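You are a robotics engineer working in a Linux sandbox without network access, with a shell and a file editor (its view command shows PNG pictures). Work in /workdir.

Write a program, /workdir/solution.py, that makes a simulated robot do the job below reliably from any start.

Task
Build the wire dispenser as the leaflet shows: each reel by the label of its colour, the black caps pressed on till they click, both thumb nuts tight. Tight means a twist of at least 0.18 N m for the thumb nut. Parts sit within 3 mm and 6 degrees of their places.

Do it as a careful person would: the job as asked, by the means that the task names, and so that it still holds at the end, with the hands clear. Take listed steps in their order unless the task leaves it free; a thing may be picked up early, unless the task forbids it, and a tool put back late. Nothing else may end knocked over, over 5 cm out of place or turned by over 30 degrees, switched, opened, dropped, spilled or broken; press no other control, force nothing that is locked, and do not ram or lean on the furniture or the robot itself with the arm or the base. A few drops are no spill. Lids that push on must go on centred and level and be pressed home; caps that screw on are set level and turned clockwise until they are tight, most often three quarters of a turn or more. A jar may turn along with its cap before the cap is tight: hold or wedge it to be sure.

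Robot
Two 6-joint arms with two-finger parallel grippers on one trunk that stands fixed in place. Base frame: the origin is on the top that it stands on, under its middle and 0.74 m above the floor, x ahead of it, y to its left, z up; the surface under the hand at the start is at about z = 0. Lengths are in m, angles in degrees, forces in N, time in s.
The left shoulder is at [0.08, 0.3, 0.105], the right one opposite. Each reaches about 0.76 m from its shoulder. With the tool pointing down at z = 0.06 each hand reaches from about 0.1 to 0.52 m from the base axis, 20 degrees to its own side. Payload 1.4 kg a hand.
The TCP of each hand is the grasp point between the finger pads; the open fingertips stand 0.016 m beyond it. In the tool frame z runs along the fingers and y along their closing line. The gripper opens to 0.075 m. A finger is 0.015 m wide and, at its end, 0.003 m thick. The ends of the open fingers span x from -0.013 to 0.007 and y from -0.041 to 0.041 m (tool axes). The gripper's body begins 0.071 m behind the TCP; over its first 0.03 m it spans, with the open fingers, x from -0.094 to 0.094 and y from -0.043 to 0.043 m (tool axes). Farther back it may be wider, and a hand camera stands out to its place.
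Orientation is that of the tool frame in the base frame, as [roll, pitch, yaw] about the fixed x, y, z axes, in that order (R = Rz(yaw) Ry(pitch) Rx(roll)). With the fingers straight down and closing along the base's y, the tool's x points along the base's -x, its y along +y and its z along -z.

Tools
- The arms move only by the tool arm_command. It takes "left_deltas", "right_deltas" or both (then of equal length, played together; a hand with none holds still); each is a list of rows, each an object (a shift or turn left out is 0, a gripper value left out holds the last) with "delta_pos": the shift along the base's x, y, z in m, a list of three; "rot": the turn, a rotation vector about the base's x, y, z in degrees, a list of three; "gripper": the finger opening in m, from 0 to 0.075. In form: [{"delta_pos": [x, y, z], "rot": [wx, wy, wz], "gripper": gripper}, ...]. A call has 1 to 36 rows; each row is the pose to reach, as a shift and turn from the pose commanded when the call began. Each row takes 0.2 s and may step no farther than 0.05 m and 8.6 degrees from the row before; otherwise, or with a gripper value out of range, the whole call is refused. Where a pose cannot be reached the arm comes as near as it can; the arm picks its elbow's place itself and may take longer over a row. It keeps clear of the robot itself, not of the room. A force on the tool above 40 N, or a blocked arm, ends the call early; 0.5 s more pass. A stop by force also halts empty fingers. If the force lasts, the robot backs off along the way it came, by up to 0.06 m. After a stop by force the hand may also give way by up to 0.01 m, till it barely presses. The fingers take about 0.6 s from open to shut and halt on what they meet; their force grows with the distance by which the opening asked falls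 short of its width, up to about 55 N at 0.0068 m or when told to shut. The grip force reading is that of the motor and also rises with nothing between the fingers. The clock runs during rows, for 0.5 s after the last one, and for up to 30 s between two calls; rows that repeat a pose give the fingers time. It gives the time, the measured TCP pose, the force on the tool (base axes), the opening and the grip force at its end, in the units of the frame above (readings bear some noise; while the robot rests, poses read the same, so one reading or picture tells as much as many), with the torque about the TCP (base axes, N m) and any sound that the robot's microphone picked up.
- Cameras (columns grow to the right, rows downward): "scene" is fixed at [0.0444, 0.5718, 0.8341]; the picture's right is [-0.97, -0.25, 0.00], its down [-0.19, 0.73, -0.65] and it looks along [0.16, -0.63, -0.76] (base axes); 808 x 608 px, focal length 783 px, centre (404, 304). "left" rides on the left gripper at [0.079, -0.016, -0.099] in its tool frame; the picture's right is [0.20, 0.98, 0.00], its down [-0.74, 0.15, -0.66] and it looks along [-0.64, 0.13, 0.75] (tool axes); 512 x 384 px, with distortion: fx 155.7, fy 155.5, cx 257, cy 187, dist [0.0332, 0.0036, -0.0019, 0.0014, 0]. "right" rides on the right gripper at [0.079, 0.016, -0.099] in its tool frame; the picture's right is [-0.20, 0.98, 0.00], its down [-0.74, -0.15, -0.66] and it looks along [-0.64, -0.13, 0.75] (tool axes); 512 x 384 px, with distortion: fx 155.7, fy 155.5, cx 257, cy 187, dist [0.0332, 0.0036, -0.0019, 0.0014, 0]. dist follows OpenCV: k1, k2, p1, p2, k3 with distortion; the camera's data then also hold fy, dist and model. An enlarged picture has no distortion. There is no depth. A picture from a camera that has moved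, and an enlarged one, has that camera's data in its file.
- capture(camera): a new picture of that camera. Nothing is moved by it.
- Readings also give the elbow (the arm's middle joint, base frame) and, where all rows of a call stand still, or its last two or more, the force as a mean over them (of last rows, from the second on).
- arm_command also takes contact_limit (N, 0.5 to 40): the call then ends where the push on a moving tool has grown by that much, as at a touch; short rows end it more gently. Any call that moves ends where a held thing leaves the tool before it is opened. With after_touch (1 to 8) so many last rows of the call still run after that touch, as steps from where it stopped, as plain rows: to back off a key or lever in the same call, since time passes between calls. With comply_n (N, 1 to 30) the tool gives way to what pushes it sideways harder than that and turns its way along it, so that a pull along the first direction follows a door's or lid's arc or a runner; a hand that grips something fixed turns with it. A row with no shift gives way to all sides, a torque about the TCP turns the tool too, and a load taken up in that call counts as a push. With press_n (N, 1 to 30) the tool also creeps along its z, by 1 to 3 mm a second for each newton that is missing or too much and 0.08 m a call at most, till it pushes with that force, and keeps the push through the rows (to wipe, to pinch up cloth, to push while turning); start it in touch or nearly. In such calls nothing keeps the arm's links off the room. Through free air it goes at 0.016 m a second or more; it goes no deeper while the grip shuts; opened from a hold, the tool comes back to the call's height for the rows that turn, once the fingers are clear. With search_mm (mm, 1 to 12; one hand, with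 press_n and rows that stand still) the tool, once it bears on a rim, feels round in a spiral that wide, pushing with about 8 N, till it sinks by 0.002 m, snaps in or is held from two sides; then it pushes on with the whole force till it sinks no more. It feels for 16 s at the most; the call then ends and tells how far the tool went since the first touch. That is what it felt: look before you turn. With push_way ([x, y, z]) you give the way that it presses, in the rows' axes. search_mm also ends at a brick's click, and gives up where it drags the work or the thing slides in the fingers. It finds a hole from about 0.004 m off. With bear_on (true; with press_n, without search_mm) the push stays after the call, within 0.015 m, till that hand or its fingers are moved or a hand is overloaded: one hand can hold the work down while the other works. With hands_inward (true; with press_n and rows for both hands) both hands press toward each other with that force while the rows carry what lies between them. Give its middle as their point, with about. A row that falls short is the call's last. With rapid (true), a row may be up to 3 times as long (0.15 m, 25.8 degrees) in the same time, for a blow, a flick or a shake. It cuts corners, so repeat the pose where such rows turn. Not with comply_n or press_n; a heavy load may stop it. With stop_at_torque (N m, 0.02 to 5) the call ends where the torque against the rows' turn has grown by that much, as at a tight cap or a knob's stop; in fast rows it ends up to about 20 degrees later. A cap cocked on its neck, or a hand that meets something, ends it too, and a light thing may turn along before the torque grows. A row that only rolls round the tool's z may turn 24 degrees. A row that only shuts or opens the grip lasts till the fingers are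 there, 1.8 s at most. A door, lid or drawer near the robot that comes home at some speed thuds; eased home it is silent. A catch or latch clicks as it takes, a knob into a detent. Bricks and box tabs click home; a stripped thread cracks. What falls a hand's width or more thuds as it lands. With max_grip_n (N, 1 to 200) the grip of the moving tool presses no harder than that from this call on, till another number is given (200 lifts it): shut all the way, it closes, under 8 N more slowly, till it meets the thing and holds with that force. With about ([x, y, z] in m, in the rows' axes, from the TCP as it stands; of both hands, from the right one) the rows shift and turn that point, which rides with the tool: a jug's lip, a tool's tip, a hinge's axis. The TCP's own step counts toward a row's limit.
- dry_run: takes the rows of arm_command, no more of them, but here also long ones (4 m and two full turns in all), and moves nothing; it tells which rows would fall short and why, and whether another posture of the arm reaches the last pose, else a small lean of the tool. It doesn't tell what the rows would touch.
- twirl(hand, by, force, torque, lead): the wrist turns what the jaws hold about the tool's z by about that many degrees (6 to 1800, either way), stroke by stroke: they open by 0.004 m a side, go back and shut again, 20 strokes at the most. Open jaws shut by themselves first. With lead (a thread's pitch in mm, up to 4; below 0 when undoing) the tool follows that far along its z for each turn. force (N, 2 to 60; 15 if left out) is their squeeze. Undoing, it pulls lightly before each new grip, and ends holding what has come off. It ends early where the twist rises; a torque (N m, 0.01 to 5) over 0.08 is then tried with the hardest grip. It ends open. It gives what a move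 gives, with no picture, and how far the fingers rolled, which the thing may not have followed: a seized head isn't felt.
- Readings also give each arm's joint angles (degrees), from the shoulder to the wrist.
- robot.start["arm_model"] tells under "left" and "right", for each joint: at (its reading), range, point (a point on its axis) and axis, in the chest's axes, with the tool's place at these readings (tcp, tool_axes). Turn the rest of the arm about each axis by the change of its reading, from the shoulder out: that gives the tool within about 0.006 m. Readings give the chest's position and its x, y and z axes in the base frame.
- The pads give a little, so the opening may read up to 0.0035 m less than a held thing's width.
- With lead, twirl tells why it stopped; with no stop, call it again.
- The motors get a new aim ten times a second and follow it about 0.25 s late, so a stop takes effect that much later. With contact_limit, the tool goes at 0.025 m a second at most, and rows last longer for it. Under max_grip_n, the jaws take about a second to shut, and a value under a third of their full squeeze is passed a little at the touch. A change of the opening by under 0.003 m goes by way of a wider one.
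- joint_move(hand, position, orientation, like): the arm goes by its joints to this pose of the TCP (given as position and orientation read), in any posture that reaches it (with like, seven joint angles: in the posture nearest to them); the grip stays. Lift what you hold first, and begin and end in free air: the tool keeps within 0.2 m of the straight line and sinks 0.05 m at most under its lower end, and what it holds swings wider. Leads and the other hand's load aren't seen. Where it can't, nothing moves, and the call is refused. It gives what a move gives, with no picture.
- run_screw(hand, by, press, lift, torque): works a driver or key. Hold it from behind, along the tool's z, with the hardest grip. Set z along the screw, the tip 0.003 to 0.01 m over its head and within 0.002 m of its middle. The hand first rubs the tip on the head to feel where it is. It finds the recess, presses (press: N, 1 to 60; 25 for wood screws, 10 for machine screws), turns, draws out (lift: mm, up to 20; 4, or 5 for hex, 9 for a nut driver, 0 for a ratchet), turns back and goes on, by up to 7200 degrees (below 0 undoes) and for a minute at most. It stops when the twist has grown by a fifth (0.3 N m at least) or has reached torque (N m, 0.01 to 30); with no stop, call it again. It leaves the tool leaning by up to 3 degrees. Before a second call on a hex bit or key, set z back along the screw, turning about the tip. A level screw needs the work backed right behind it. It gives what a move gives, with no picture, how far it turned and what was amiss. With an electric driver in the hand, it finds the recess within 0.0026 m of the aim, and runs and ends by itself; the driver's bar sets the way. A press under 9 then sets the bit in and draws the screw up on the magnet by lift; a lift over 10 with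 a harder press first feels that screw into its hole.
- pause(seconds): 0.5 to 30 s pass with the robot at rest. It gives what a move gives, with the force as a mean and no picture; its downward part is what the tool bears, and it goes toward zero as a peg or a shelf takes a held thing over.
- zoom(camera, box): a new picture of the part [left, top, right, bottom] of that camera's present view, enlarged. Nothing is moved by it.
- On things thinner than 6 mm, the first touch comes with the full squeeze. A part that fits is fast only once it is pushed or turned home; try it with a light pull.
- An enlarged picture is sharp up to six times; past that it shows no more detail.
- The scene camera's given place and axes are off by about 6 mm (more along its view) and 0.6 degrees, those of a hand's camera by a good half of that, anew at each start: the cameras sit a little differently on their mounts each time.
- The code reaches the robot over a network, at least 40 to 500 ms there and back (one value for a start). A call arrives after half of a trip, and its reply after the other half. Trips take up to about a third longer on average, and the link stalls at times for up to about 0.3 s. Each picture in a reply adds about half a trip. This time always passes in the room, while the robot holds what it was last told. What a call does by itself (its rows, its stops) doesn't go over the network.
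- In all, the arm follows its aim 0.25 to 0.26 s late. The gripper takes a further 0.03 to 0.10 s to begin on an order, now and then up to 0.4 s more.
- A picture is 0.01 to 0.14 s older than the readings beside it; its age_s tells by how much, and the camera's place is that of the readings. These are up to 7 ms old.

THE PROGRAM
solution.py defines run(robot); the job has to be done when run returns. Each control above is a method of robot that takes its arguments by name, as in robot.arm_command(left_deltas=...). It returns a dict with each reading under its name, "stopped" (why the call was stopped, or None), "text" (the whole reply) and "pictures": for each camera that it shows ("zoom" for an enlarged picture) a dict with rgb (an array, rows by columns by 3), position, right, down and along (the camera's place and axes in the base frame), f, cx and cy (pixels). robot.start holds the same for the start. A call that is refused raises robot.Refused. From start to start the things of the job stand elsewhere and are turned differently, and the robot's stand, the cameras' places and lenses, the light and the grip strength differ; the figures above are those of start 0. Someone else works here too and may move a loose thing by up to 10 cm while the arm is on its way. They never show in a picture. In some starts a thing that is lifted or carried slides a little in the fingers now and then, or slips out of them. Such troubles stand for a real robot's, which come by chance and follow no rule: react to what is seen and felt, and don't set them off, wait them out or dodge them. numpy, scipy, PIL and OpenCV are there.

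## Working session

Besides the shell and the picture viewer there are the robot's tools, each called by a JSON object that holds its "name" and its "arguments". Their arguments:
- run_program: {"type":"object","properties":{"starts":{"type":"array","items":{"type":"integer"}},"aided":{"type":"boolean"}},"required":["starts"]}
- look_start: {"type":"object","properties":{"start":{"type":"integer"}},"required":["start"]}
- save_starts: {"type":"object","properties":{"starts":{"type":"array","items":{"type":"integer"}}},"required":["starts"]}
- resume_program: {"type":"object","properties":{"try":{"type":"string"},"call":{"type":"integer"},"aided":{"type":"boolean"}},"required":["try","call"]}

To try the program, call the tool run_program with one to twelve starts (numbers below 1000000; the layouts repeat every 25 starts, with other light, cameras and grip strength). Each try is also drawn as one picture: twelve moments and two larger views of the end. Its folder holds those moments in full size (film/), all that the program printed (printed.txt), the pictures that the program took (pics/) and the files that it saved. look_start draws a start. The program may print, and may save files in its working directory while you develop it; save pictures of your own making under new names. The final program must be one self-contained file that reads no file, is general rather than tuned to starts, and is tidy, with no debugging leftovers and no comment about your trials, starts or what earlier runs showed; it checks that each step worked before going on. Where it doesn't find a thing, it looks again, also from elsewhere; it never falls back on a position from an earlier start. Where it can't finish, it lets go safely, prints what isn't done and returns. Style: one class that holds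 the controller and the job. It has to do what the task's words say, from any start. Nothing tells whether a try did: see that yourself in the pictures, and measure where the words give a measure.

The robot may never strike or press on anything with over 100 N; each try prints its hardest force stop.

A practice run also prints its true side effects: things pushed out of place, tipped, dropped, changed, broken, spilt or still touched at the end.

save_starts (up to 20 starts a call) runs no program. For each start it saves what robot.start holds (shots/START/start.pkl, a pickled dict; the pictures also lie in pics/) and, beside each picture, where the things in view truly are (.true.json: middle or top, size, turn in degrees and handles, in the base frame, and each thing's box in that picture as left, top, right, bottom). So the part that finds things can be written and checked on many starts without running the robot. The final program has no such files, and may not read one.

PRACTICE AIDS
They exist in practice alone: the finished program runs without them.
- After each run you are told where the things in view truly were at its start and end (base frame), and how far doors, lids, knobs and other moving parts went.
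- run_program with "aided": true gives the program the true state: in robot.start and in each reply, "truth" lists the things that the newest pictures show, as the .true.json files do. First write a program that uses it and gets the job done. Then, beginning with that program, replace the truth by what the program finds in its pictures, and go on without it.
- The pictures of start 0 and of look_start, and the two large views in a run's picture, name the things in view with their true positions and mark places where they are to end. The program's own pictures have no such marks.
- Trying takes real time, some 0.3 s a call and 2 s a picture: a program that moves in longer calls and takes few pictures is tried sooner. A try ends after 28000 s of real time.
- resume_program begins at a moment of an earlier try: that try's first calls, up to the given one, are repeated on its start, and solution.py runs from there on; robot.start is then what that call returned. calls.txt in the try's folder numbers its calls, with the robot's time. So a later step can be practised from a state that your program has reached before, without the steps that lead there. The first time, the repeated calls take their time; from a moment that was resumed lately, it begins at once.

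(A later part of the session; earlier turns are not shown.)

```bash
        return held is not None and not -0.005 < self.opening(held.hand) - 2 * held.kind.radius < 0.0015

    def let_go(self, lift):
        """Opens the fingers a little and draws them up off the part."""
        held, self.held = self.held, None
        self.grip(held.hand, 2 * held.kind.radius + 0.006)
        pose = raised(self.tool(held.hand), lift)
        self.move(held.hand, pose if reaches(self.arms[held.hand], pose) else self.overhead(held.hand, pose, 0), stride=0.012)

    def set_aside(self, hands):
        """Sets the held part on free table, if it can where one of these hands reaches it with ease."""
        held, kind, arm = self.held, self.held.kind, self.arms[self.held.hand]
        crowding = self.crowding()
        room = cv2.distanceTransform((self.heights() == 0).astype(np.uint8), cv2.DIST_L2, 5)[::6, ::6].ravel() * MAP_STEP - extent(kind)[0]
        spots = MAP[::6, ::6].reshape(-1, 3)
        strain = np.min([np.abs(distance_of(self.arms[hand], spots) - 0.31) for hand in hands], 0)
        cost = 4 * np.maximum(strain - 0.05, 0) - 12 * np.minimum(room, 0.045) + 0.3 * np.linalg.norm(spots - self.tool(held.hand)[:3, 3], axis=1)
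        usable = (room > 0.012) & (spots[:, 0] > 0.13) & (spots[:, 0] < 0.45) & (np.abs(spots[:, 1]) < 0.55) & (distance_of(arm, spots) > 0.2)
        for spot in spots[usable][np.argsort(cost[usable])]:
            for swing in (0, -40, 40):
                rotation = tool_rotation(azimuth_of(arm, spot) + swing, held.lean)
                pose = frame(spot - rotation @ held.grip[:3, 3], rotation)
                if crowding(place(pose, hand_points(2 * kind.radius + 0.006))) < 0.1 and self.can_take(held.hand, raised(pose, 0.03), pose):
                    trace("aside", spot.round(3), swing)
                    self.travel(held.hand, raised(pose, 0.03))
                    if not self.lost_grip():
                        self.measure_held()
                        self.move(held.hand, frame(spot + UP * 0.002 - rotation @ held.grip[:3, 3], rotation), stride=0.008)
                        self.shift(held.hand, UP * -0.004, contact_limit=5)
                        where = self.tool(held.hand) @ held.grip
                        self.remember([SimpleNamespace(kind=kind, score=1.0, failures=[], pose=level_frame(where[:3, 3] * [1, 1, 0], yaw_of(where)))])
                    return self.let_go(kind.height + 0.015)
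        raise RuntimeError(f"there is no room to set the {kind.name} down")

    def fetch(self, step):
        """Gets the step's part into a hand that can fit it, by way of the table if need be."""
        placings = self.placings(step)
        for _ in range(10):
            self.pick_up(step.kind, placings)
            if self.lost_grip():
                self.held = None
            elif self.held is not None:
                if (self.held.hand, self.held.lean) in placings:
                    return placings[self.held.hand, self.held.lean]
                self.set_aside({hand for hand, _ in placings})
        raise RuntimeError(f"no {step.kind.name} could be picked up")

    # ------------------------------------------------------------ fitting

    def measure_held(self):
        """Updates how the held part sits in the fingers; tells whether it was seen well."""
        held, kind = self.held, self.held.kind
        view = self.look(held.hand, box_corners(self.tool(held.hand) @ held.grip, extent(kind) + 0.005, kind.height))
        view.pose = self.arms[held.hand].mount

        def behind_fingers(points):
            return (np.abs(points[:, 1]) > 0.8 * kind.radius) & (points[:, 0] < 0.012) & (points[:, 0] > -0.09)

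        doubt, fits = [0.003, 0.001, 0.003, 0.015, 0.1, 0.015], []
        for x, z in ((0, 0), (0, 4), (4, 0), (-4, 0), (0, -4), (0, 8), (4, 4), (-4, 4)):
            fits.append(fit_part([view], kind, frame((x / 1000, 0, z / 1000)) @ held.grip, doubt, behind_fingers))
            if fits[-1].share > 0.85:
                break
        fit = max(fits, key=lambda fit: fit.share)
        trace("held", round(fit.share, 2), len(fits), (fit.pose[:3, 3] * 1000).round(1), ((fit.pose - held.grip)[:3, 3] * 1000).round(1), np.degrees(fit.step[3:]).round(1))
        if fit.share > 0.5:
            held.grip = fit.pose
        return fit.share > 0.5

    def seen_seat(self, hand, step):
        """The step's seat as the hand camera sees it just now, for the arm's present readings."""
        near = self.base @ frame((min(step.seat[0, 3], 0) / 2 - 0.005, step.seat[1, 3] * 0.8, 0))
        views = [self.look(hand, box_corners(near, (0.035, 0.07), 0)), self.look(hand)]
        fit = self.sight_base(hand, views)
        drift = self.camera_pose(hand) @ np.linalg.inv(views[0].pose)
        return drift @ (self.base if fit is None else fit.pose) @ step.seat

    def line_up(self, step):
        """Brings the held part's hole just over its post; returns the tool pose that would seat it."""
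        held, rise = self.held, step.post_top - step.seat[2, 3]
        for gap in (0.005, 0.002, 0.002, 0.002, 0.002, 0.002):
            self.measure_held()
            seat, tool = self.seen_seat(held.hand, step), self.tool(held.hand)
            part = tool @ held.grip
            upright = np.cross(part[:3, 2], seat[:3, 2])
            if held.kind.length:
                upright = upright + UP * np.radians(wrapped(yaw_of(seat) - yaw_of(part), 180))
            elif np.linalg.norm(upright) < np.radians(2.5):
                upright = np.zeros(3)
            error = seat[:3, 3] - part[:3, 3]
            seated = nudged(tool, np.r_[error, upright], part[:3, 3])
            if not reaches(self.arms[held.hand], raised(seated, rise + gap)):
                seated = frame(error) @ tool
            trace("line", (error * 1000).round(1) + [0, 0, round(rise * 1000, 1)], np.degrees(upright).round(1))
            if np.linalg.norm(error[:2]) < 0.0006 and abs(upright[2]) < 0.006 and -error[2] - rise < 0.0035:
                break
            self.settle(held.hand, raised(seated, rise + gap), 0.0004)
            if self.lost_grip():
                break
        return seated

    def height_over(self, hand, pose):
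        return (place(self.tool(hand), FINGERTIP) - place(pose, FINGERTIP))[2]

    def slide_on(self, hand, seated, rise, lowest):
        """Lowers the held part over its post until it is that high over its seat; tells whether it went."""
        for depth in (0.0, 0.0015, 0.003):
            self.move(hand, raised(seated, rise - depth))
            trace("  enter", depth, ((place(self.tool(hand), FINGERTIP) - place(raised(seated, rise), FINGERTIP)) * 1000).round(1), self.reading[hand + "_ft_force"])
        for _ in range(3):
            self.move(hand, raised(seated, lowest), stride=0.005, contact_limit=14)
            trace("  slide", ((place(self.tool(hand), FINGERTIP) - place(seated, FINGERTIP)) * 1000).round(1), self.reading[hand + "_ft_force"])
            if self.height_over(hand, seated) < lowest + 0.002 or self.lost_grip():
                break
            self.press(hand, 8, search_mm=3)
            trace("  search", ((place(self.tool(hand), FINGERTIP) - place(seated, FINGERTIP)) * 1000).round(1), self.reading[hand + "_ft_force"])
        return self.height_over(hand, seated) < lowest + 0.002

    def press(self, hand, force, rows=6, **options):
        down = self.read_pose(hand)[:3, :3] @ self.tool(hand)[:3, :3].T @ -UP
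        return self.call("arm_command", **{hand + "_deltas": [{}] * rows}, press_n=force, push_way=down.tolist(), **options)

    def press_cap(self, hand, seated, rise):
        for depth in (0.0, 0.0015, 0.003):
            self.move(hand, raised(seated, rise - depth))
            trace("  enter", depth, ((place(self.tool(hand), FINGERTIP) - place(raised(seated, rise), FINGERTIP)) * 1000).round(1), self.reading[hand + "_ft_force"])
        self.grip(hand, 0, 200)
        for force in (12, 20, 28):
            reply = self.press(hand, force, 10)
            trace("  press", force, ((place(self.tool(hand), FINGERTIP) - place(seated, FINGERTIP)) * 1000).round(1), self.reading[hand + "_ft_force"])
            if "click" in reply["text"]:
                return True
        return False

    def screw_nut(self, hand, seated, rise):
        for depth in (0.0, 0.0015, 0.003):
            self.move(hand, raised(seated, rise - depth))
            trace("  enter", depth, ((place(self.tool(hand), FINGERTIP) - place(raised(seated, rise), FINGERTIP)) * 1000).round(1), self.reading[hand + "_ft_force"])
        self.press(hand, 4, 5)
        trace("  press", ((place(self.tool(hand), FINGERTIP) - place(seated, FINGERTIP)) * 1000).round(1), self.reading[hand + "_ft_force"])
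        for _ in range(4):
            reply = self.call("twirl", hand=hand, by=1080, force=20, torque=NUT_TORQUE, lead=1)
            trace("  twirl", ((place(self.tool(hand), FINGERTIP) - place(seated, FINGERTIP)) * 1000).round(1), self.reading[hand + "_ft_force"])
            self.look(hand, box_corners(self.tool(hand) @ self.held.grip, (0.025, 0.025), 0.014))
            if reply["stopped"]:
                break
        return True

    def is_seated(self, hand, step):
        kind, seat = step.kind, self.seen_seat(hand, step)
        view = self.look(hand, box_corners(seat, extent(kind) + 0.006, kind.height))
        fit = fit_part([view], kind, seat, [0.0005, 0.0005, 0.004, 0.02, 0.02, 0.02])
        trace("seated", kind.name, round(fit.share, 2), (fit.step[:3] * 1000).round(1), np.degrees(fit.step[3:]).round(1))
        return True

    def fit(self, step):
        kind, rise = step.kind, step.post_top - step.seat[2, 3]
        for _ in range(2):
            placing = self.fetch(step)
            hand = placing.hand
            self.travel(hand, raised(placing.pose, rise + 0.01))
            seated = None if self.lost_grip() else self.line_up(step)
            if self.lost_grip():
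                self.held = None
                continue
            if kind is CAP:
                self.press_cap(hand, seated, rise)
            elif kind is NUT:
                self.screw_nut(hand, seated, rise)
            else:
                self.slide_on(hand, seated, rise, 0.0005)
            self.let_go(kind.height + 0.012)
            if self.is_seated(hand, step):
                self.fitted.append(SimpleNamespace(kind=kind, pose=self.base @ step.seat))
                return
        raise RuntimeError(f"the {kind.name} would not go on")

    def steps(self):
        def step(kind, point, height, post_top, yaw=0):
            return SimpleNamespace(kind=kind, seat=level_frame((*point, height), yaw), post_top=post_top)

        return ([step(WASHER, point, 0, SPINDLE_TOP) for point in SPINDLES]
                + [step(REELS[colour], point, WASHER.height, SPINDLE_TOP) for colour, point in zip(self.labels, SPINDLES)]
                + [step(CAP, point, SPINDLE_SHOULDER, SPINDLE_TOP) for point in SPINDLES]
                + [step(ROLLER, point, 0, PIN_TOP) for point in PINS]
                + [step(GUARD, np.mean(STUDS, 0), COLLAR_TOP, STUD_TOP, 90)]
                + [step(NUT, point, COLLAR_TOP + GUARD.height, STUD_TOP) for point in STUDS])

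    def build(self):
        self.get_bearings()
        for step in self.steps():
            trace("=====", step.kind.name, step.seat[:2, 3], self.reading["time"])
            self.fit(step)
        for hand in HANDS:
            self.park(hand)


def run(robot):
    DispenserBuilder(robot).build()
E
python3 - <<'E'
p='/workdir/src/c_parts.py'; s=open(p).read()
s=s.replace("score=best[cell], pose=level_frame(middle, yaw))","score=best[cell], pose=level_frame(middle, yaw), failures=[])")
open(p,'w').write(s)
p='/workdir/src/a_geometry.py'; s=open(p).read()
s=s.replace('''def hand_points(''','''def rows_along(path):
    """The rows of an arm command that lead from the path's first pose through the others."""
    return [{"delta_pos": (pose[:3, 3] - path[0][:3, 3]).tolist(),
             "rot": np.degrees(turn_vector(pose[:3, :3] @ path[0][:3, :3].T)).tolist()} for pose in path[1:]]


def hand_points(''')
open(p,'w').write(s)
p='/workdir/src/e_job.py'; s=open(p).read()
s=s.replace("0.08 if GUARD in kinds else 0.035","max(extent(kind)[0] for kind in kinds) + 0.005")
open(p,'w').write(s)
E
cat > dev/hook.py <<'E'

# ---- practice logging
import pickle as _pickle, traceback as _tb, re as _re, time as _time
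_LOG=[]; _NOTES=[]; _PIC=[0]
_call=DispenserBuilder.call
def _logged(self,control,**k):
    r=_call(self,control,**k)
    rr=dict(r); rr['pictures']={c:{a:b for a,b in p.items() if a!='rgb'} for c,p in r['pictures'].items()}
    _LOG.append((control,k,rr))
    extra=[l for l in r['text'].split('\n') if not l.startswith(('left_','right_','chest','time','left joints','right joints','stops so far'))]
    if control not in('zoom','capture','dry_run') and (extra or r['stopped']): print(f'  #{len(_LOG)} t={r.get("time")} {control}:',str(r['stopped'])[:30],'|',' | '.join(extra)[:500])
    return r
DispenserBuilder.call=_logged
def note(**k): _NOTES.append(dict(k,call=len(_LOG)))
def trace(*a): print(f'[{len(_LOG)}]',*a)
_init=DispenserBuilder.__init__
def _init2(self,robot): _init(self,robot); _S.append(self)
_S=[]; DispenserBuilder.__init__=_init2
_run=run
def run(robot):
    np.set_printoptions(suppress=True,linewidth=200,legacy='1.25')
    try: _run(robot)
    except Exception: print(_tb.format_exc())
    finally:
        st={k:v for k,v in robot.start.items()}
        s=_S[0]; _NOTES.append(dict(what='state',arms=s.arms,base=s.base,bare=s.bare,tables=s.tables,scene=s.scene_pose,labels=s.labels))
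        _pickle.dump((st,_LOG,_NOTES),open('log.pkl','wb'))
        print('cpu',round(_time.process_time())); print('.'*1500)
E
cat > dev/build.py <<'E'
"""build.py [dev files...]: with no arguments the trace() lines are dropped (final build)."""
import sys,glob,re
src=''.join(open(f).read() for f in sorted(glob.glob('/workdir/src/*.py')))
if len(sys.argv)==1: src=''.join(l for l in src.splitlines(True) if not l.strip().startswith('trace('))
for f in sys.argv[1:]: src+=open('/workdir/dev/'+f+'.py').read()
open('/workdir/solution.py','w').write(src); compile(src,'solution.py','exec')
E
python3 dev/build.py hook
```

```text
(no output)
```

```bash
cd /workdir; wc -l src/*.py solution.py; ls dev runs
```

```text
   177 src/a_geometry.py
   206 src/b_vision.py
   117 src/c_parts.py
   303 src/d_robot.py
   419 src/e_job.py
  1250 solution.py
  2472 total
dev:
build.py
cal007.pkl
calib.pkl
cam.py
core0.py
draw.py
fake.py
hook.py
kin.py
layouts.pkl
mont.py
ortho.py
probe1.py
probe2.py
replay.py
sight007.pkl
t1.py
t10.py
t11.py
t12.py
t13.py
t14.py
t15.py
t16.py
t17.py
t18.py
t2.py
t3.py
t4.py
t5.py
t6.py
t7.py
t8.py
t9.py
vis0.py

runs:
003_start5
004_start13
005_start8
006_start1
006_start21
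006_start7
006_start8
007_start1
007_start21
007_start7
007_start8
008_start21
```

```bash
cd /workdir; cat src/a_geometry.py src/b_vision.py
```

```text
"""Builds the wire dispenser shown on the leaflet.

The scene camera gives a map of the table.  Each arm is calibrated against the dispenser's
base, then fetches parts under its hand camera and lines them up with their pins by sight.
Lengths are in metres, poses are 4 x 4 matrices in the base frame.
"""
import itertools
from types import SimpleNamespace

import cv2
import numpy as np
from scipy.spatial.transform import Rotation

UP = np.array([0.0, 0.0, 1.0])
HANDS = ("right", "left")
JOINTS = [0, 1, 3, 4, 5, 6]                 # the entries of a joint reading that are real joints

# The hand, in tool axes.
FULL_OPENING = 0.075
FINGERTIP = np.array([0.002, 0.0, 0.0155])  # midway between the tip corners that the camera sees
FINGER = [(0.016, -0.0084, 0.0022, 0.003), (0.0, -0.022, 0.004, 0.006),         # z, least x, most x, thickness
          (-0.014, -0.03, 0.006, 0.0115), (-0.028, -0.035, 0.008, 0.018)]
LEANS = (-30, -20, -10, 0, 6, 12, 18, 24, 30, 36, 41)
GRIP_FORCE = 30
NUT_TORQUE = 0.26

# The dispenser's base.  Its frame lies in the middle of its top face, x towards the spindles.
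BASE_TOP = 0.017
BASE_HALF = (0.095, 0.130)
SPINDLES = [(0.048, y) for y in (0.085, 0.0, -0.085)]
PINS = [(-0.041, 0.0), (-0.064, 0.029), (-0.064, -0.029)]
STUDS = [(-0.052, 0.062), (-0.052, -0.062)]
SCREWS = [(x, y) for x in (-0.083, 0.083) for y in (-0.118, 0.118)]
LABEL_X, LABEL_HALF = 0.003, (0.0086, 0.031)
COLLAR_RADIUS, COLLAR_TOP = 0.008, 0.015
SPINDLE_SHOULDER, SPINDLE_TOP, PIN_TOP, STUD_TOP = 0.039, 0.048, 0.015, 0.031


# ---------------------------------------------------------------- geometry and kinematics

def turn(vector):
    return cv2.Rodrigues(np.asarray(vector, float))[0]


def turn_vector(rotation):
    return Rotation.from_matrix(rotation).as_rotvec()


def frame(position=(0, 0, 0), rotation=np.eye(3)):
    pose = np.eye(4)
    pose[:3, :3], pose[:3, 3] = rotation, position
    return pose


def level_frame(position, yaw=0.0):
    return frame(position, turn(UP * np.radians(yaw)))


def yaw_of(pose):
    return np.degrees(np.arctan2(pose[1, 0], pose[0, 0]))


def tilt_of(pose):
    return np.degrees(np.arccos(np.clip(pose[2, 2], -1, 1)))


def place(pose, points):
    return np.asarray(points) @ pose[:3, :3].T + pose[:3, 3]


def nudged(pose, step, pivot):
    """The pose shifted by step[:3] and turned by step[3:] about the pivot."""
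    rotation = turn(step[3:])
    return frame(pivot + step[:3] - rotation @ pivot, rotation) @ pose


def raised(pose, height):
    return frame(UP * height) @ pose


def tool_rotation(heading, lean):
    """Fingers down, leaning towards the heading, with the hand camera on the other side."""
    return turn(UP * np.radians(heading)) @ turn([0, -np.radians(lean), 0]) @ np.diag([-1.0, 1, -1])


def forward(arm, angles):
    """The tool pose and each joint's axis and point at these joint angles."""
    motion, axes, points = np.eye(4), [], []
    for axis, point, change in zip(arm.axes, arm.points, angles - arm.home_angles):
        axes.append(motion[:3, :3] @ axis)
        points.append(motion[:3, :3] @ point + motion[:3, 3])
        rotation = turn(axis * change)
        motion = motion @ frame(point - rotation @ point, rotation)
    return motion @ arm.home_pose, np.array(axes), np.array(points)


def joint_twists(axes, points, pivot):
    return np.vstack([np.cross(axes, pivot - points).T, axes.T])


def inverse(arm, pose, angles=None):
    """Joint angles for a tool pose, whatever the joint limits; None beyond the arm's length."""
    if angles is None:
        angles = arm.home_angles.copy()
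        out = pose[:2, 3] - arm.points[0, :2]
        azimuth = np.arctan2(out[1], out[0])
        roll = (np.arctan2(-pose[0, 1], pose[1, 1]) - azimuth + np.pi) % (2 * np.pi) - np.pi
        angles[:] = azimuth * arm.axes[0, 2], 0.4, 1.3, 1.3, np.pi / 2, roll * arm.axes[5, 2]
    weight = np.array([1, 1, 1, 0.2, 0.2, 0.2])
    for _ in range(14):
        now, axes, points = forward(arm, angles)
        spin = cv2.Rodrigues(pose[:3, :3] @ now[:3, :3].T)[0].ravel()
        error = np.r_[pose[:3, 3] - now[:3, 3], spin] * weight
        if np.abs(error).max() < 1e-5:
            return angles
        jacobian = joint_twists(axes, points, now[:3, 3]) * weight[:, None]
        step = np.linalg.solve(jacobian.T @ jacobian + 1e-6 * np.eye(6), jacobian.T @ error)
        angles = angles + step * min(1.0, 0.5 / np.abs(step).max())
    return None


def reaches(arm, pose):
    """Whether the arm can truly take this pose, with some room left in every joint."""
    angles = inverse(arm, pose)
    if angles is None:
        return False
    angles, margin = angles - arm.offsets, np.radians([5, 5, 16, 2.5, 8, 6])
    return bool(np.all(angles > arm.limits[:, 0] + margin) and np.all(angles < arm.limits[:, 1] - margin))


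def azimuth_of(arm, point):
    out = point[:2] - arm.points[0, :2]
    return np.degrees(np.arctan2(out[1], out[0]))


def distance_of(arm, point):
    return np.linalg.norm(point[..., :2] - arm.points[0, :2], axis=-1)


def outwards(arm, pose, length):
    """The pose moved away from the arm's foot."""
    out = np.r_[pose[:2, 3] - arm.points[0, :2], 0]
    return frame(length * out / np.linalg.norm(out)) @ pose


def wrapped(degrees, period=360):
    return (degrees + period / 2) % period - period / 2


def box_corners(pose, half, height):
    return place(pose, [(a * half[0], b * half[1], z) for a in (-1, 1) for b in (-1, 1) for z in (0, height)])


def rows_along(path):
    """The rows of an arm command that lead from the path's first pose through the others."""
    return [{"delta_pos": (pose[:3, 3] - path[0][:3, 3]).tolist(),
             "rot": np.degrees(turn_vector(pose[:3, :3] @ path[0][:3, :3].T)).tolist()} for pose in path[1:]]


def hand_points(opening):
    """Points on the fingers, the gripper's body, its camera and the wrist, in tool axes."""
    points = [(x, side * (opening / 2 + y), z) for z, least, most, thickness in FINGER
              for x in np.linspace(least, most, 3) for y in (0, thickness) for side in (-1, 1)]
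    points += [(x, y, -0.062) for x in (-0.07, -0.03, 0.02) for y in (-0.05, 0, 0.05)]
    points += [(x, y, z) for x, z in ((0.06, -0.078), (0.095, -0.08), (0.12, -0.105)) for y in (-0.035, -0.012, 0.012, 0.035)]
    points += [(x, y, -0.13) for x in (-0.1, -0.044) for y in (-0.04, 0.04)]
    return np.array(points)


def grasp_pose(kind, position, heading, lean):
    """The tool pose that has the part's axis on the finger pads and the tips just above its underside."""
    rotation, (end, least, most, _) = tool_rotation(heading, lean), FINGER[0]
    contact = np.clip(kind.pad_x + 0.0001 * lean, -0.006, -0.0005)
    droop = min(rotation[2, 0] * (x - contact) for x in (least, most))
    return frame(position + UP * (kind.tip_height - droop) - rotation @ [contact, 0, end], rotation)


# ---------------------------------------------------------------- pictures

def picture_pose(picture):
    axes = np.array([picture["right"], picture["down"], picture["along"]]).T
    return frame(picture["position"], Rotation.from_matrix(axes).as_matrix())


def make_view(picture, pose):
    return SimpleNamespace(rgb=picture["rgb"].astype(np.float32), pose=pose, lens=picture.get("dist"),
                           focal=np.array([picture["f"], picture.get("fy", picture["f"])]),
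                           centre=np.array([picture["cx"], picture["cy"]]) - 0.5)


def project(view, points):
    local = (points - view.pose[:3, 3]) @ view.pose[:3, :3]
    flat = np.clip(local[..., :2] / np.maximum(local[..., 2:], 1e-4), -9, 9)
    if view.lens is not None:
        k1, k2, p1, p2 = view.lens[:4]
        x, y = flat[..., 0], flat[..., 1]
        r2 = x * x + y * y
        gain = 1 + k1 * r2 + k2 * r2 * r2
        flat = np.stack([x * gain + 2 * p1 * x * y + p2 * (r2 + 2 * x * x),
                         y * gain + 2 * p2 * x * y + p1 * (r2 + 2 * y * y)], -1)
    return np.clip(flat * view.focal + view.centre, -9999, 9999)


def sample(view, pixels):
    """Colours at a two-dimensional array of pixels; NaN outside the picture."""
    pixels = pixels.astype(np.float32)
    return cv2.remap(view.rgb, pixels[..., 0], pixels[..., 1], cv2.INTER_LINEAR, borderValue=(np.nan,) * 3)


def ground_grid(centre, half, height, step):
    xs, ys = (centre[k] + np.arange(-half[k], half[k] + step / 2, step) for k in (0, 1))
    return np.stack([*np.meshgrid(xs, ys, indexing="ij"), np.full((len(xs), len(ys)), height)], -1)


def top_view(view, grid):
    return sample(view, project(view, grid))


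def table_colour(colours):
    """The commonest colour among those that could be the table's pale wood."""
    colours = colours.reshape(-1, 3)
    red, green, blue = colours.T
    pale = (red > 1.25 * blue) & (green > 0.72 * red) & (green < 1.08 * red) & (red > 60)
    return np.median(colours[pale], 0) if pale.sum() > 200 else None


def shades(colours, table):
    """Logarithms of brightness, redness and blueness, each relative to the table."""
    logs = np.log((np.nan_to_num(colours, nan=0.0) + 4) / (table + 4))
    return np.stack([logs[..., 1], logs[..., 0] - logs[..., 1], logs[..., 2] - logs[..., 1]], -1)


# ---------------------------------------------------------------- fitting outlines to edges

CONTRAST = {"blue": (-1, 0, 1), "green": (-1, 1, 0), "red": (1, -1, 0), "metal": (-0.3, 0, 1)}


def circle(centre, radius, count):
    angles = np.arange(count) * 2 * np.pi / count
    outward = np.c_[np.cos(angles), np.sin(angles), np.zeros(count)]
    return np.asarray(centre) + radius * outward, outward


def rectangle(centre, half, step):
    points, outward = [], []
    for axis, side in itertools.product((0, 1), (-1, 1)):
        normal, along = np.eye(3)[axis] * side, np.eye(3)[1 - axis]
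        reach = half[1 - axis] - 0.002
        for shift in np.linspace(-reach, reach, int(2 * reach / step) + 2):
            points.append(np.asarray(centre) + normal * half[axis] + along * shift)
            outward.append(normal)
    return np.array(points), np.array(outward)


def outline(*curves):
    """Joins curves (points, outward directions, colour weights that fall outwards)."""
    return SimpleNamespace(points=np.vstack([c[0] for c in curves]), outward=np.vstack([c[1] for c in curves]),
                           contrast=np.vstack([np.tile(c[2], (len(c[0]), 1)) for c in curves]).astype(float))


def base_outline(labels):
    curves = [(*rectangle((LABEL_X, y, 0.0003), LABEL_HALF, 0.003), CONTRAST[colour])
              for colour, (_, y) in zip(labels, SPINDLES)]
    curves += [(*circle((x, y, 0.0005), 0.004, 16), CONTRAST["metal"]) for x, y in SCREWS]
    curves += [(*circle((x, y, COLLAR_TOP), COLLAR_RADIUS, 24), CONTRAST["metal"]) for x, y in STUDS]
    return outline(*curves)


def find_edges(view, shape, pose, reach):
    """For each outline point, the strongest edge within reach along its normal in the picture.

    Returns edge pixels, normals, pixels per metre and which points have an edge at all.
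    """
    pixels = project(view, place(pose, shape.points))
    along = project(view, place(pose, shape.points + 1e-4 * np.cross(shape.outward, UP))) - pixels
    normals = along[:, ::-1] * [-1, 1] / (np.linalg.norm(along, axis=1, keepdims=True) + 1e-12)
    scale = ((project(view, place(pose, shape.points + 1e-4 * shape.outward)) - pixels) * normals).sum(1) / 1e-4
    normals, scale = normals * np.sign(scale)[:, None], np.abs(scale) + 1e-6
    span = np.clip(reach * scale, 2, 30)
    count = int(2 * span.max()) + 4
    steps = np.arange(-count, count + 1) * 0.5
    colours = sample(view, pixels[:, None] + steps[None, :, None] * normals[:, None])
    drop = np.nan_to_num(colours[:, :-4] + colours[:, 1:-3] - colours[:, 3:-1] - colours[:, 4:]) / 2
    drop /= np.nan_to_num(colours[:, 2:-2]).mean((1, 2), keepdims=True) + 10
    either_way = ~shape.contrast.any(1, keepdims=True)
    strength = np.where(either_way, np.linalg.norm(drop, axis=2), (drop * shape.contrast[:, None]).sum(2))
    steps, rows = steps[2:-2], np.arange(len(pixels))
    best = np.where(np.abs(steps) <= span[:, None], strength, -9).argmax(1)
    before, peak, after = (strength[rows, best + k] for k in (-1, 0, 1))
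    shift = steps[best] + 0.5 * np.clip(0.5 * (before - after) / np.minimum(before - 2 * peak + after, -1e-6), -0.5, 0.5)
    found = (peak > 0.06) & (peak >= before) & (peak >= after) & np.isfinite(colours[:, count, 0])
    return pixels + shift[:, None] * normals, normals, scale, found


def fit_outline(views, shape, guess, pivot, doubt, reaches_out, start=None, rough=0.0):
    """Fits an outline's pose to the views.

    doubt holds the guess's standard deviations (shifts of the pivot, then turns).  The result
    has the pose, its covariance and which outline points lie on an edge.
    """
    prior, step = np.diag(np.asarray(doubt, float) ** -2), np.zeros(6) if start is None else start.copy()
    for reach in reaches_out:
        edges = [find_edges(view, shape, nudged(guess, step, pivot), reach) for view in views]
        pixel = np.concatenate([1 / edge[2] for edge in edges])
        found = np.concatenate([edge[3] for edge in edges])
        noise = 0.5 * pixel + 0.00005 + rough

        def misses(at):
            points = place(nudged(guess, at, pivot), shape.points)
            return pixel * np.concatenate([((project(view, points) - edge[0]) * edge[1]).sum(1)
                                           for view, edge in zip(views, edges)])

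        miss = misses(step)
        jacobian = np.array([(misses(step + 1e-6 * axis) - miss) / 1e-6 for axis in np.eye(6)]).T
        for _ in range(4):
            weight = found / (1 + (miss / np.maximum(noise, reach / 4)) ** 2) ** 2 / (2 * noise + reach / 4) ** 2
            information = jacobian.T @ (jacobian * weight[:, None]) + prior
            change = -np.linalg.solve(information, jacobian.T @ (weight * miss) + prior @ step)
            step, miss = step + change, miss + jacobian @ change
    on_edge = (found & (np.abs(miss) < 2 * noise)).reshape(len(views), -1).any(0)
    return SimpleNamespace(pose=nudged(guess, step, pivot), on_edge=on_edge, step=step,
                           covariance=np.linalg.inv(information - prior + 1e-3 * prior))


# ---------------------------------------------------------------- finding the dispenser's base

def label_maps(colours, table):
    _, redness, blueness = np.moveaxis(shades(colours, table), -1, 0)
    return {"blue": np.clip((blueness - 0.6) * 4, 0, 1) * (redness < -0.3),
            "green": np.clip((-redness - 0.4) * 4, 0, 1) * (blueness < 0.45),
            "red": np.clip((redness - 0.5) * 4, 0, 1) * (blueness > 0.1)}


def match_labels(view, table, centre, half, yaws, orders):
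    """The best match of the row of three labels: its score, level pose and order of colours."""
    step = 0.002
    grid = ground_grid(centre, np.add(half, 0.13), BASE_TOP, step)
    maps = {name: cv2.dilate(m.astype(np.float32), np.ones((2, 2))) for name, m in label_maps(top_view(view, grid), table).items()}
    best = (-np.inf, None, None)
    for yaw in yaws:
        scores = {}
        for slot, (_, y) in enumerate(SPINDLES):
            corners = [(LABEL_X + a * LABEL_HALF[0], y + b * LABEL_HALF[1], 0) for a, b in ((1, 1), (1, -1), (-1, -1), (-1, 1))]
            mask = np.zeros((131, 131), np.float32)
            cv2.fillPoly(mask, [np.round(place(level_frame((0, 0, 0), yaw), corners)[:, 1::-1] / step + 65).astype(np.int32)], 1)
            mask = (1.7 * mask - 0.7 * cv2.dilate(mask, np.ones((9, 9)))) / mask.sum()
            for colour in {order[slot] for order in orders}:
                scores[slot, colour] = cv2.matchTemplate(maps[colour], mask, cv2.TM_CCORR)
        for order in orders:
            _, score, _, (column, row) = cv2.minMaxLoc(sum(scores[key] for key in enumerate(order)) / 3)
            if score > best[0]:
                best = (score, level_frame(grid[row + 65, column + 65], yaw), order)
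    return best


def find_fingertips(view, opening):
    """The point FINGERTIP in camera axes, from a view in tool axes; None if the tips are unclear."""
    brightness = cv2.GaussianBlur(view.rgb[..., 0], (0, 0), 1.0)
    across = np.array([0, opening / 2 + 0.0022, 0])
    rays = []
    for side in (1, -1):
        tip, shaft = project(view, FINGERTIP + side * across + np.array([[0, 0, 0], [-0.003, side * 0.006, -0.03]]))
        column, row = np.round(shaft).astype(int)
        if not (4 < row < brightness.shape[0] - 4 and 4 < column < brightness.shape[1] - 4):
            return None
        dark = np.median(brightness[row - 4:row + 5, column - 4:column + 5])
        light = np.percentile(brightness[:max(int(tip[1]), 20)], 30)
        mask = cv2.morphologyEx((brightness < (dark + light) / 2).astype(np.uint8), cv2.MORPH_OPEN, np.ones((3, 3)))
        parts = cv2.connectedComponents(mask)[1]
        pixels = np.argwhere(parts == parts[row, column])[:, ::-1]
        pixels = pixels[np.linalg.norm(pixels - tip, axis=1) < 0.016 * view.focal[0] / 0.14]
        if not mask[row, column] or light < 1.5 * dark or len(pixels) < 50:
            return None
        extent = pixels @ ((tip - shaft) / np.linalg.norm(tip - shaft))
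        end = pixels[extent > extent.max() - 3]
        if len(end) > 45:
            return None
        rays.append(np.r_[(end.mean(0) - view.centre) / view.focal, 1])
    depths = np.linalg.lstsq(np.c_[rays[0], -rays[1]], 2 * across @ view.pose[:3, :3], rcond=None)[0]
    middle = (depths[0] * rays[0] + depths[1] * rays[1]) / 2
    return middle if np.linalg.norm(place(view.pose, middle) - FINGERTIP) < 0.015 else None
```

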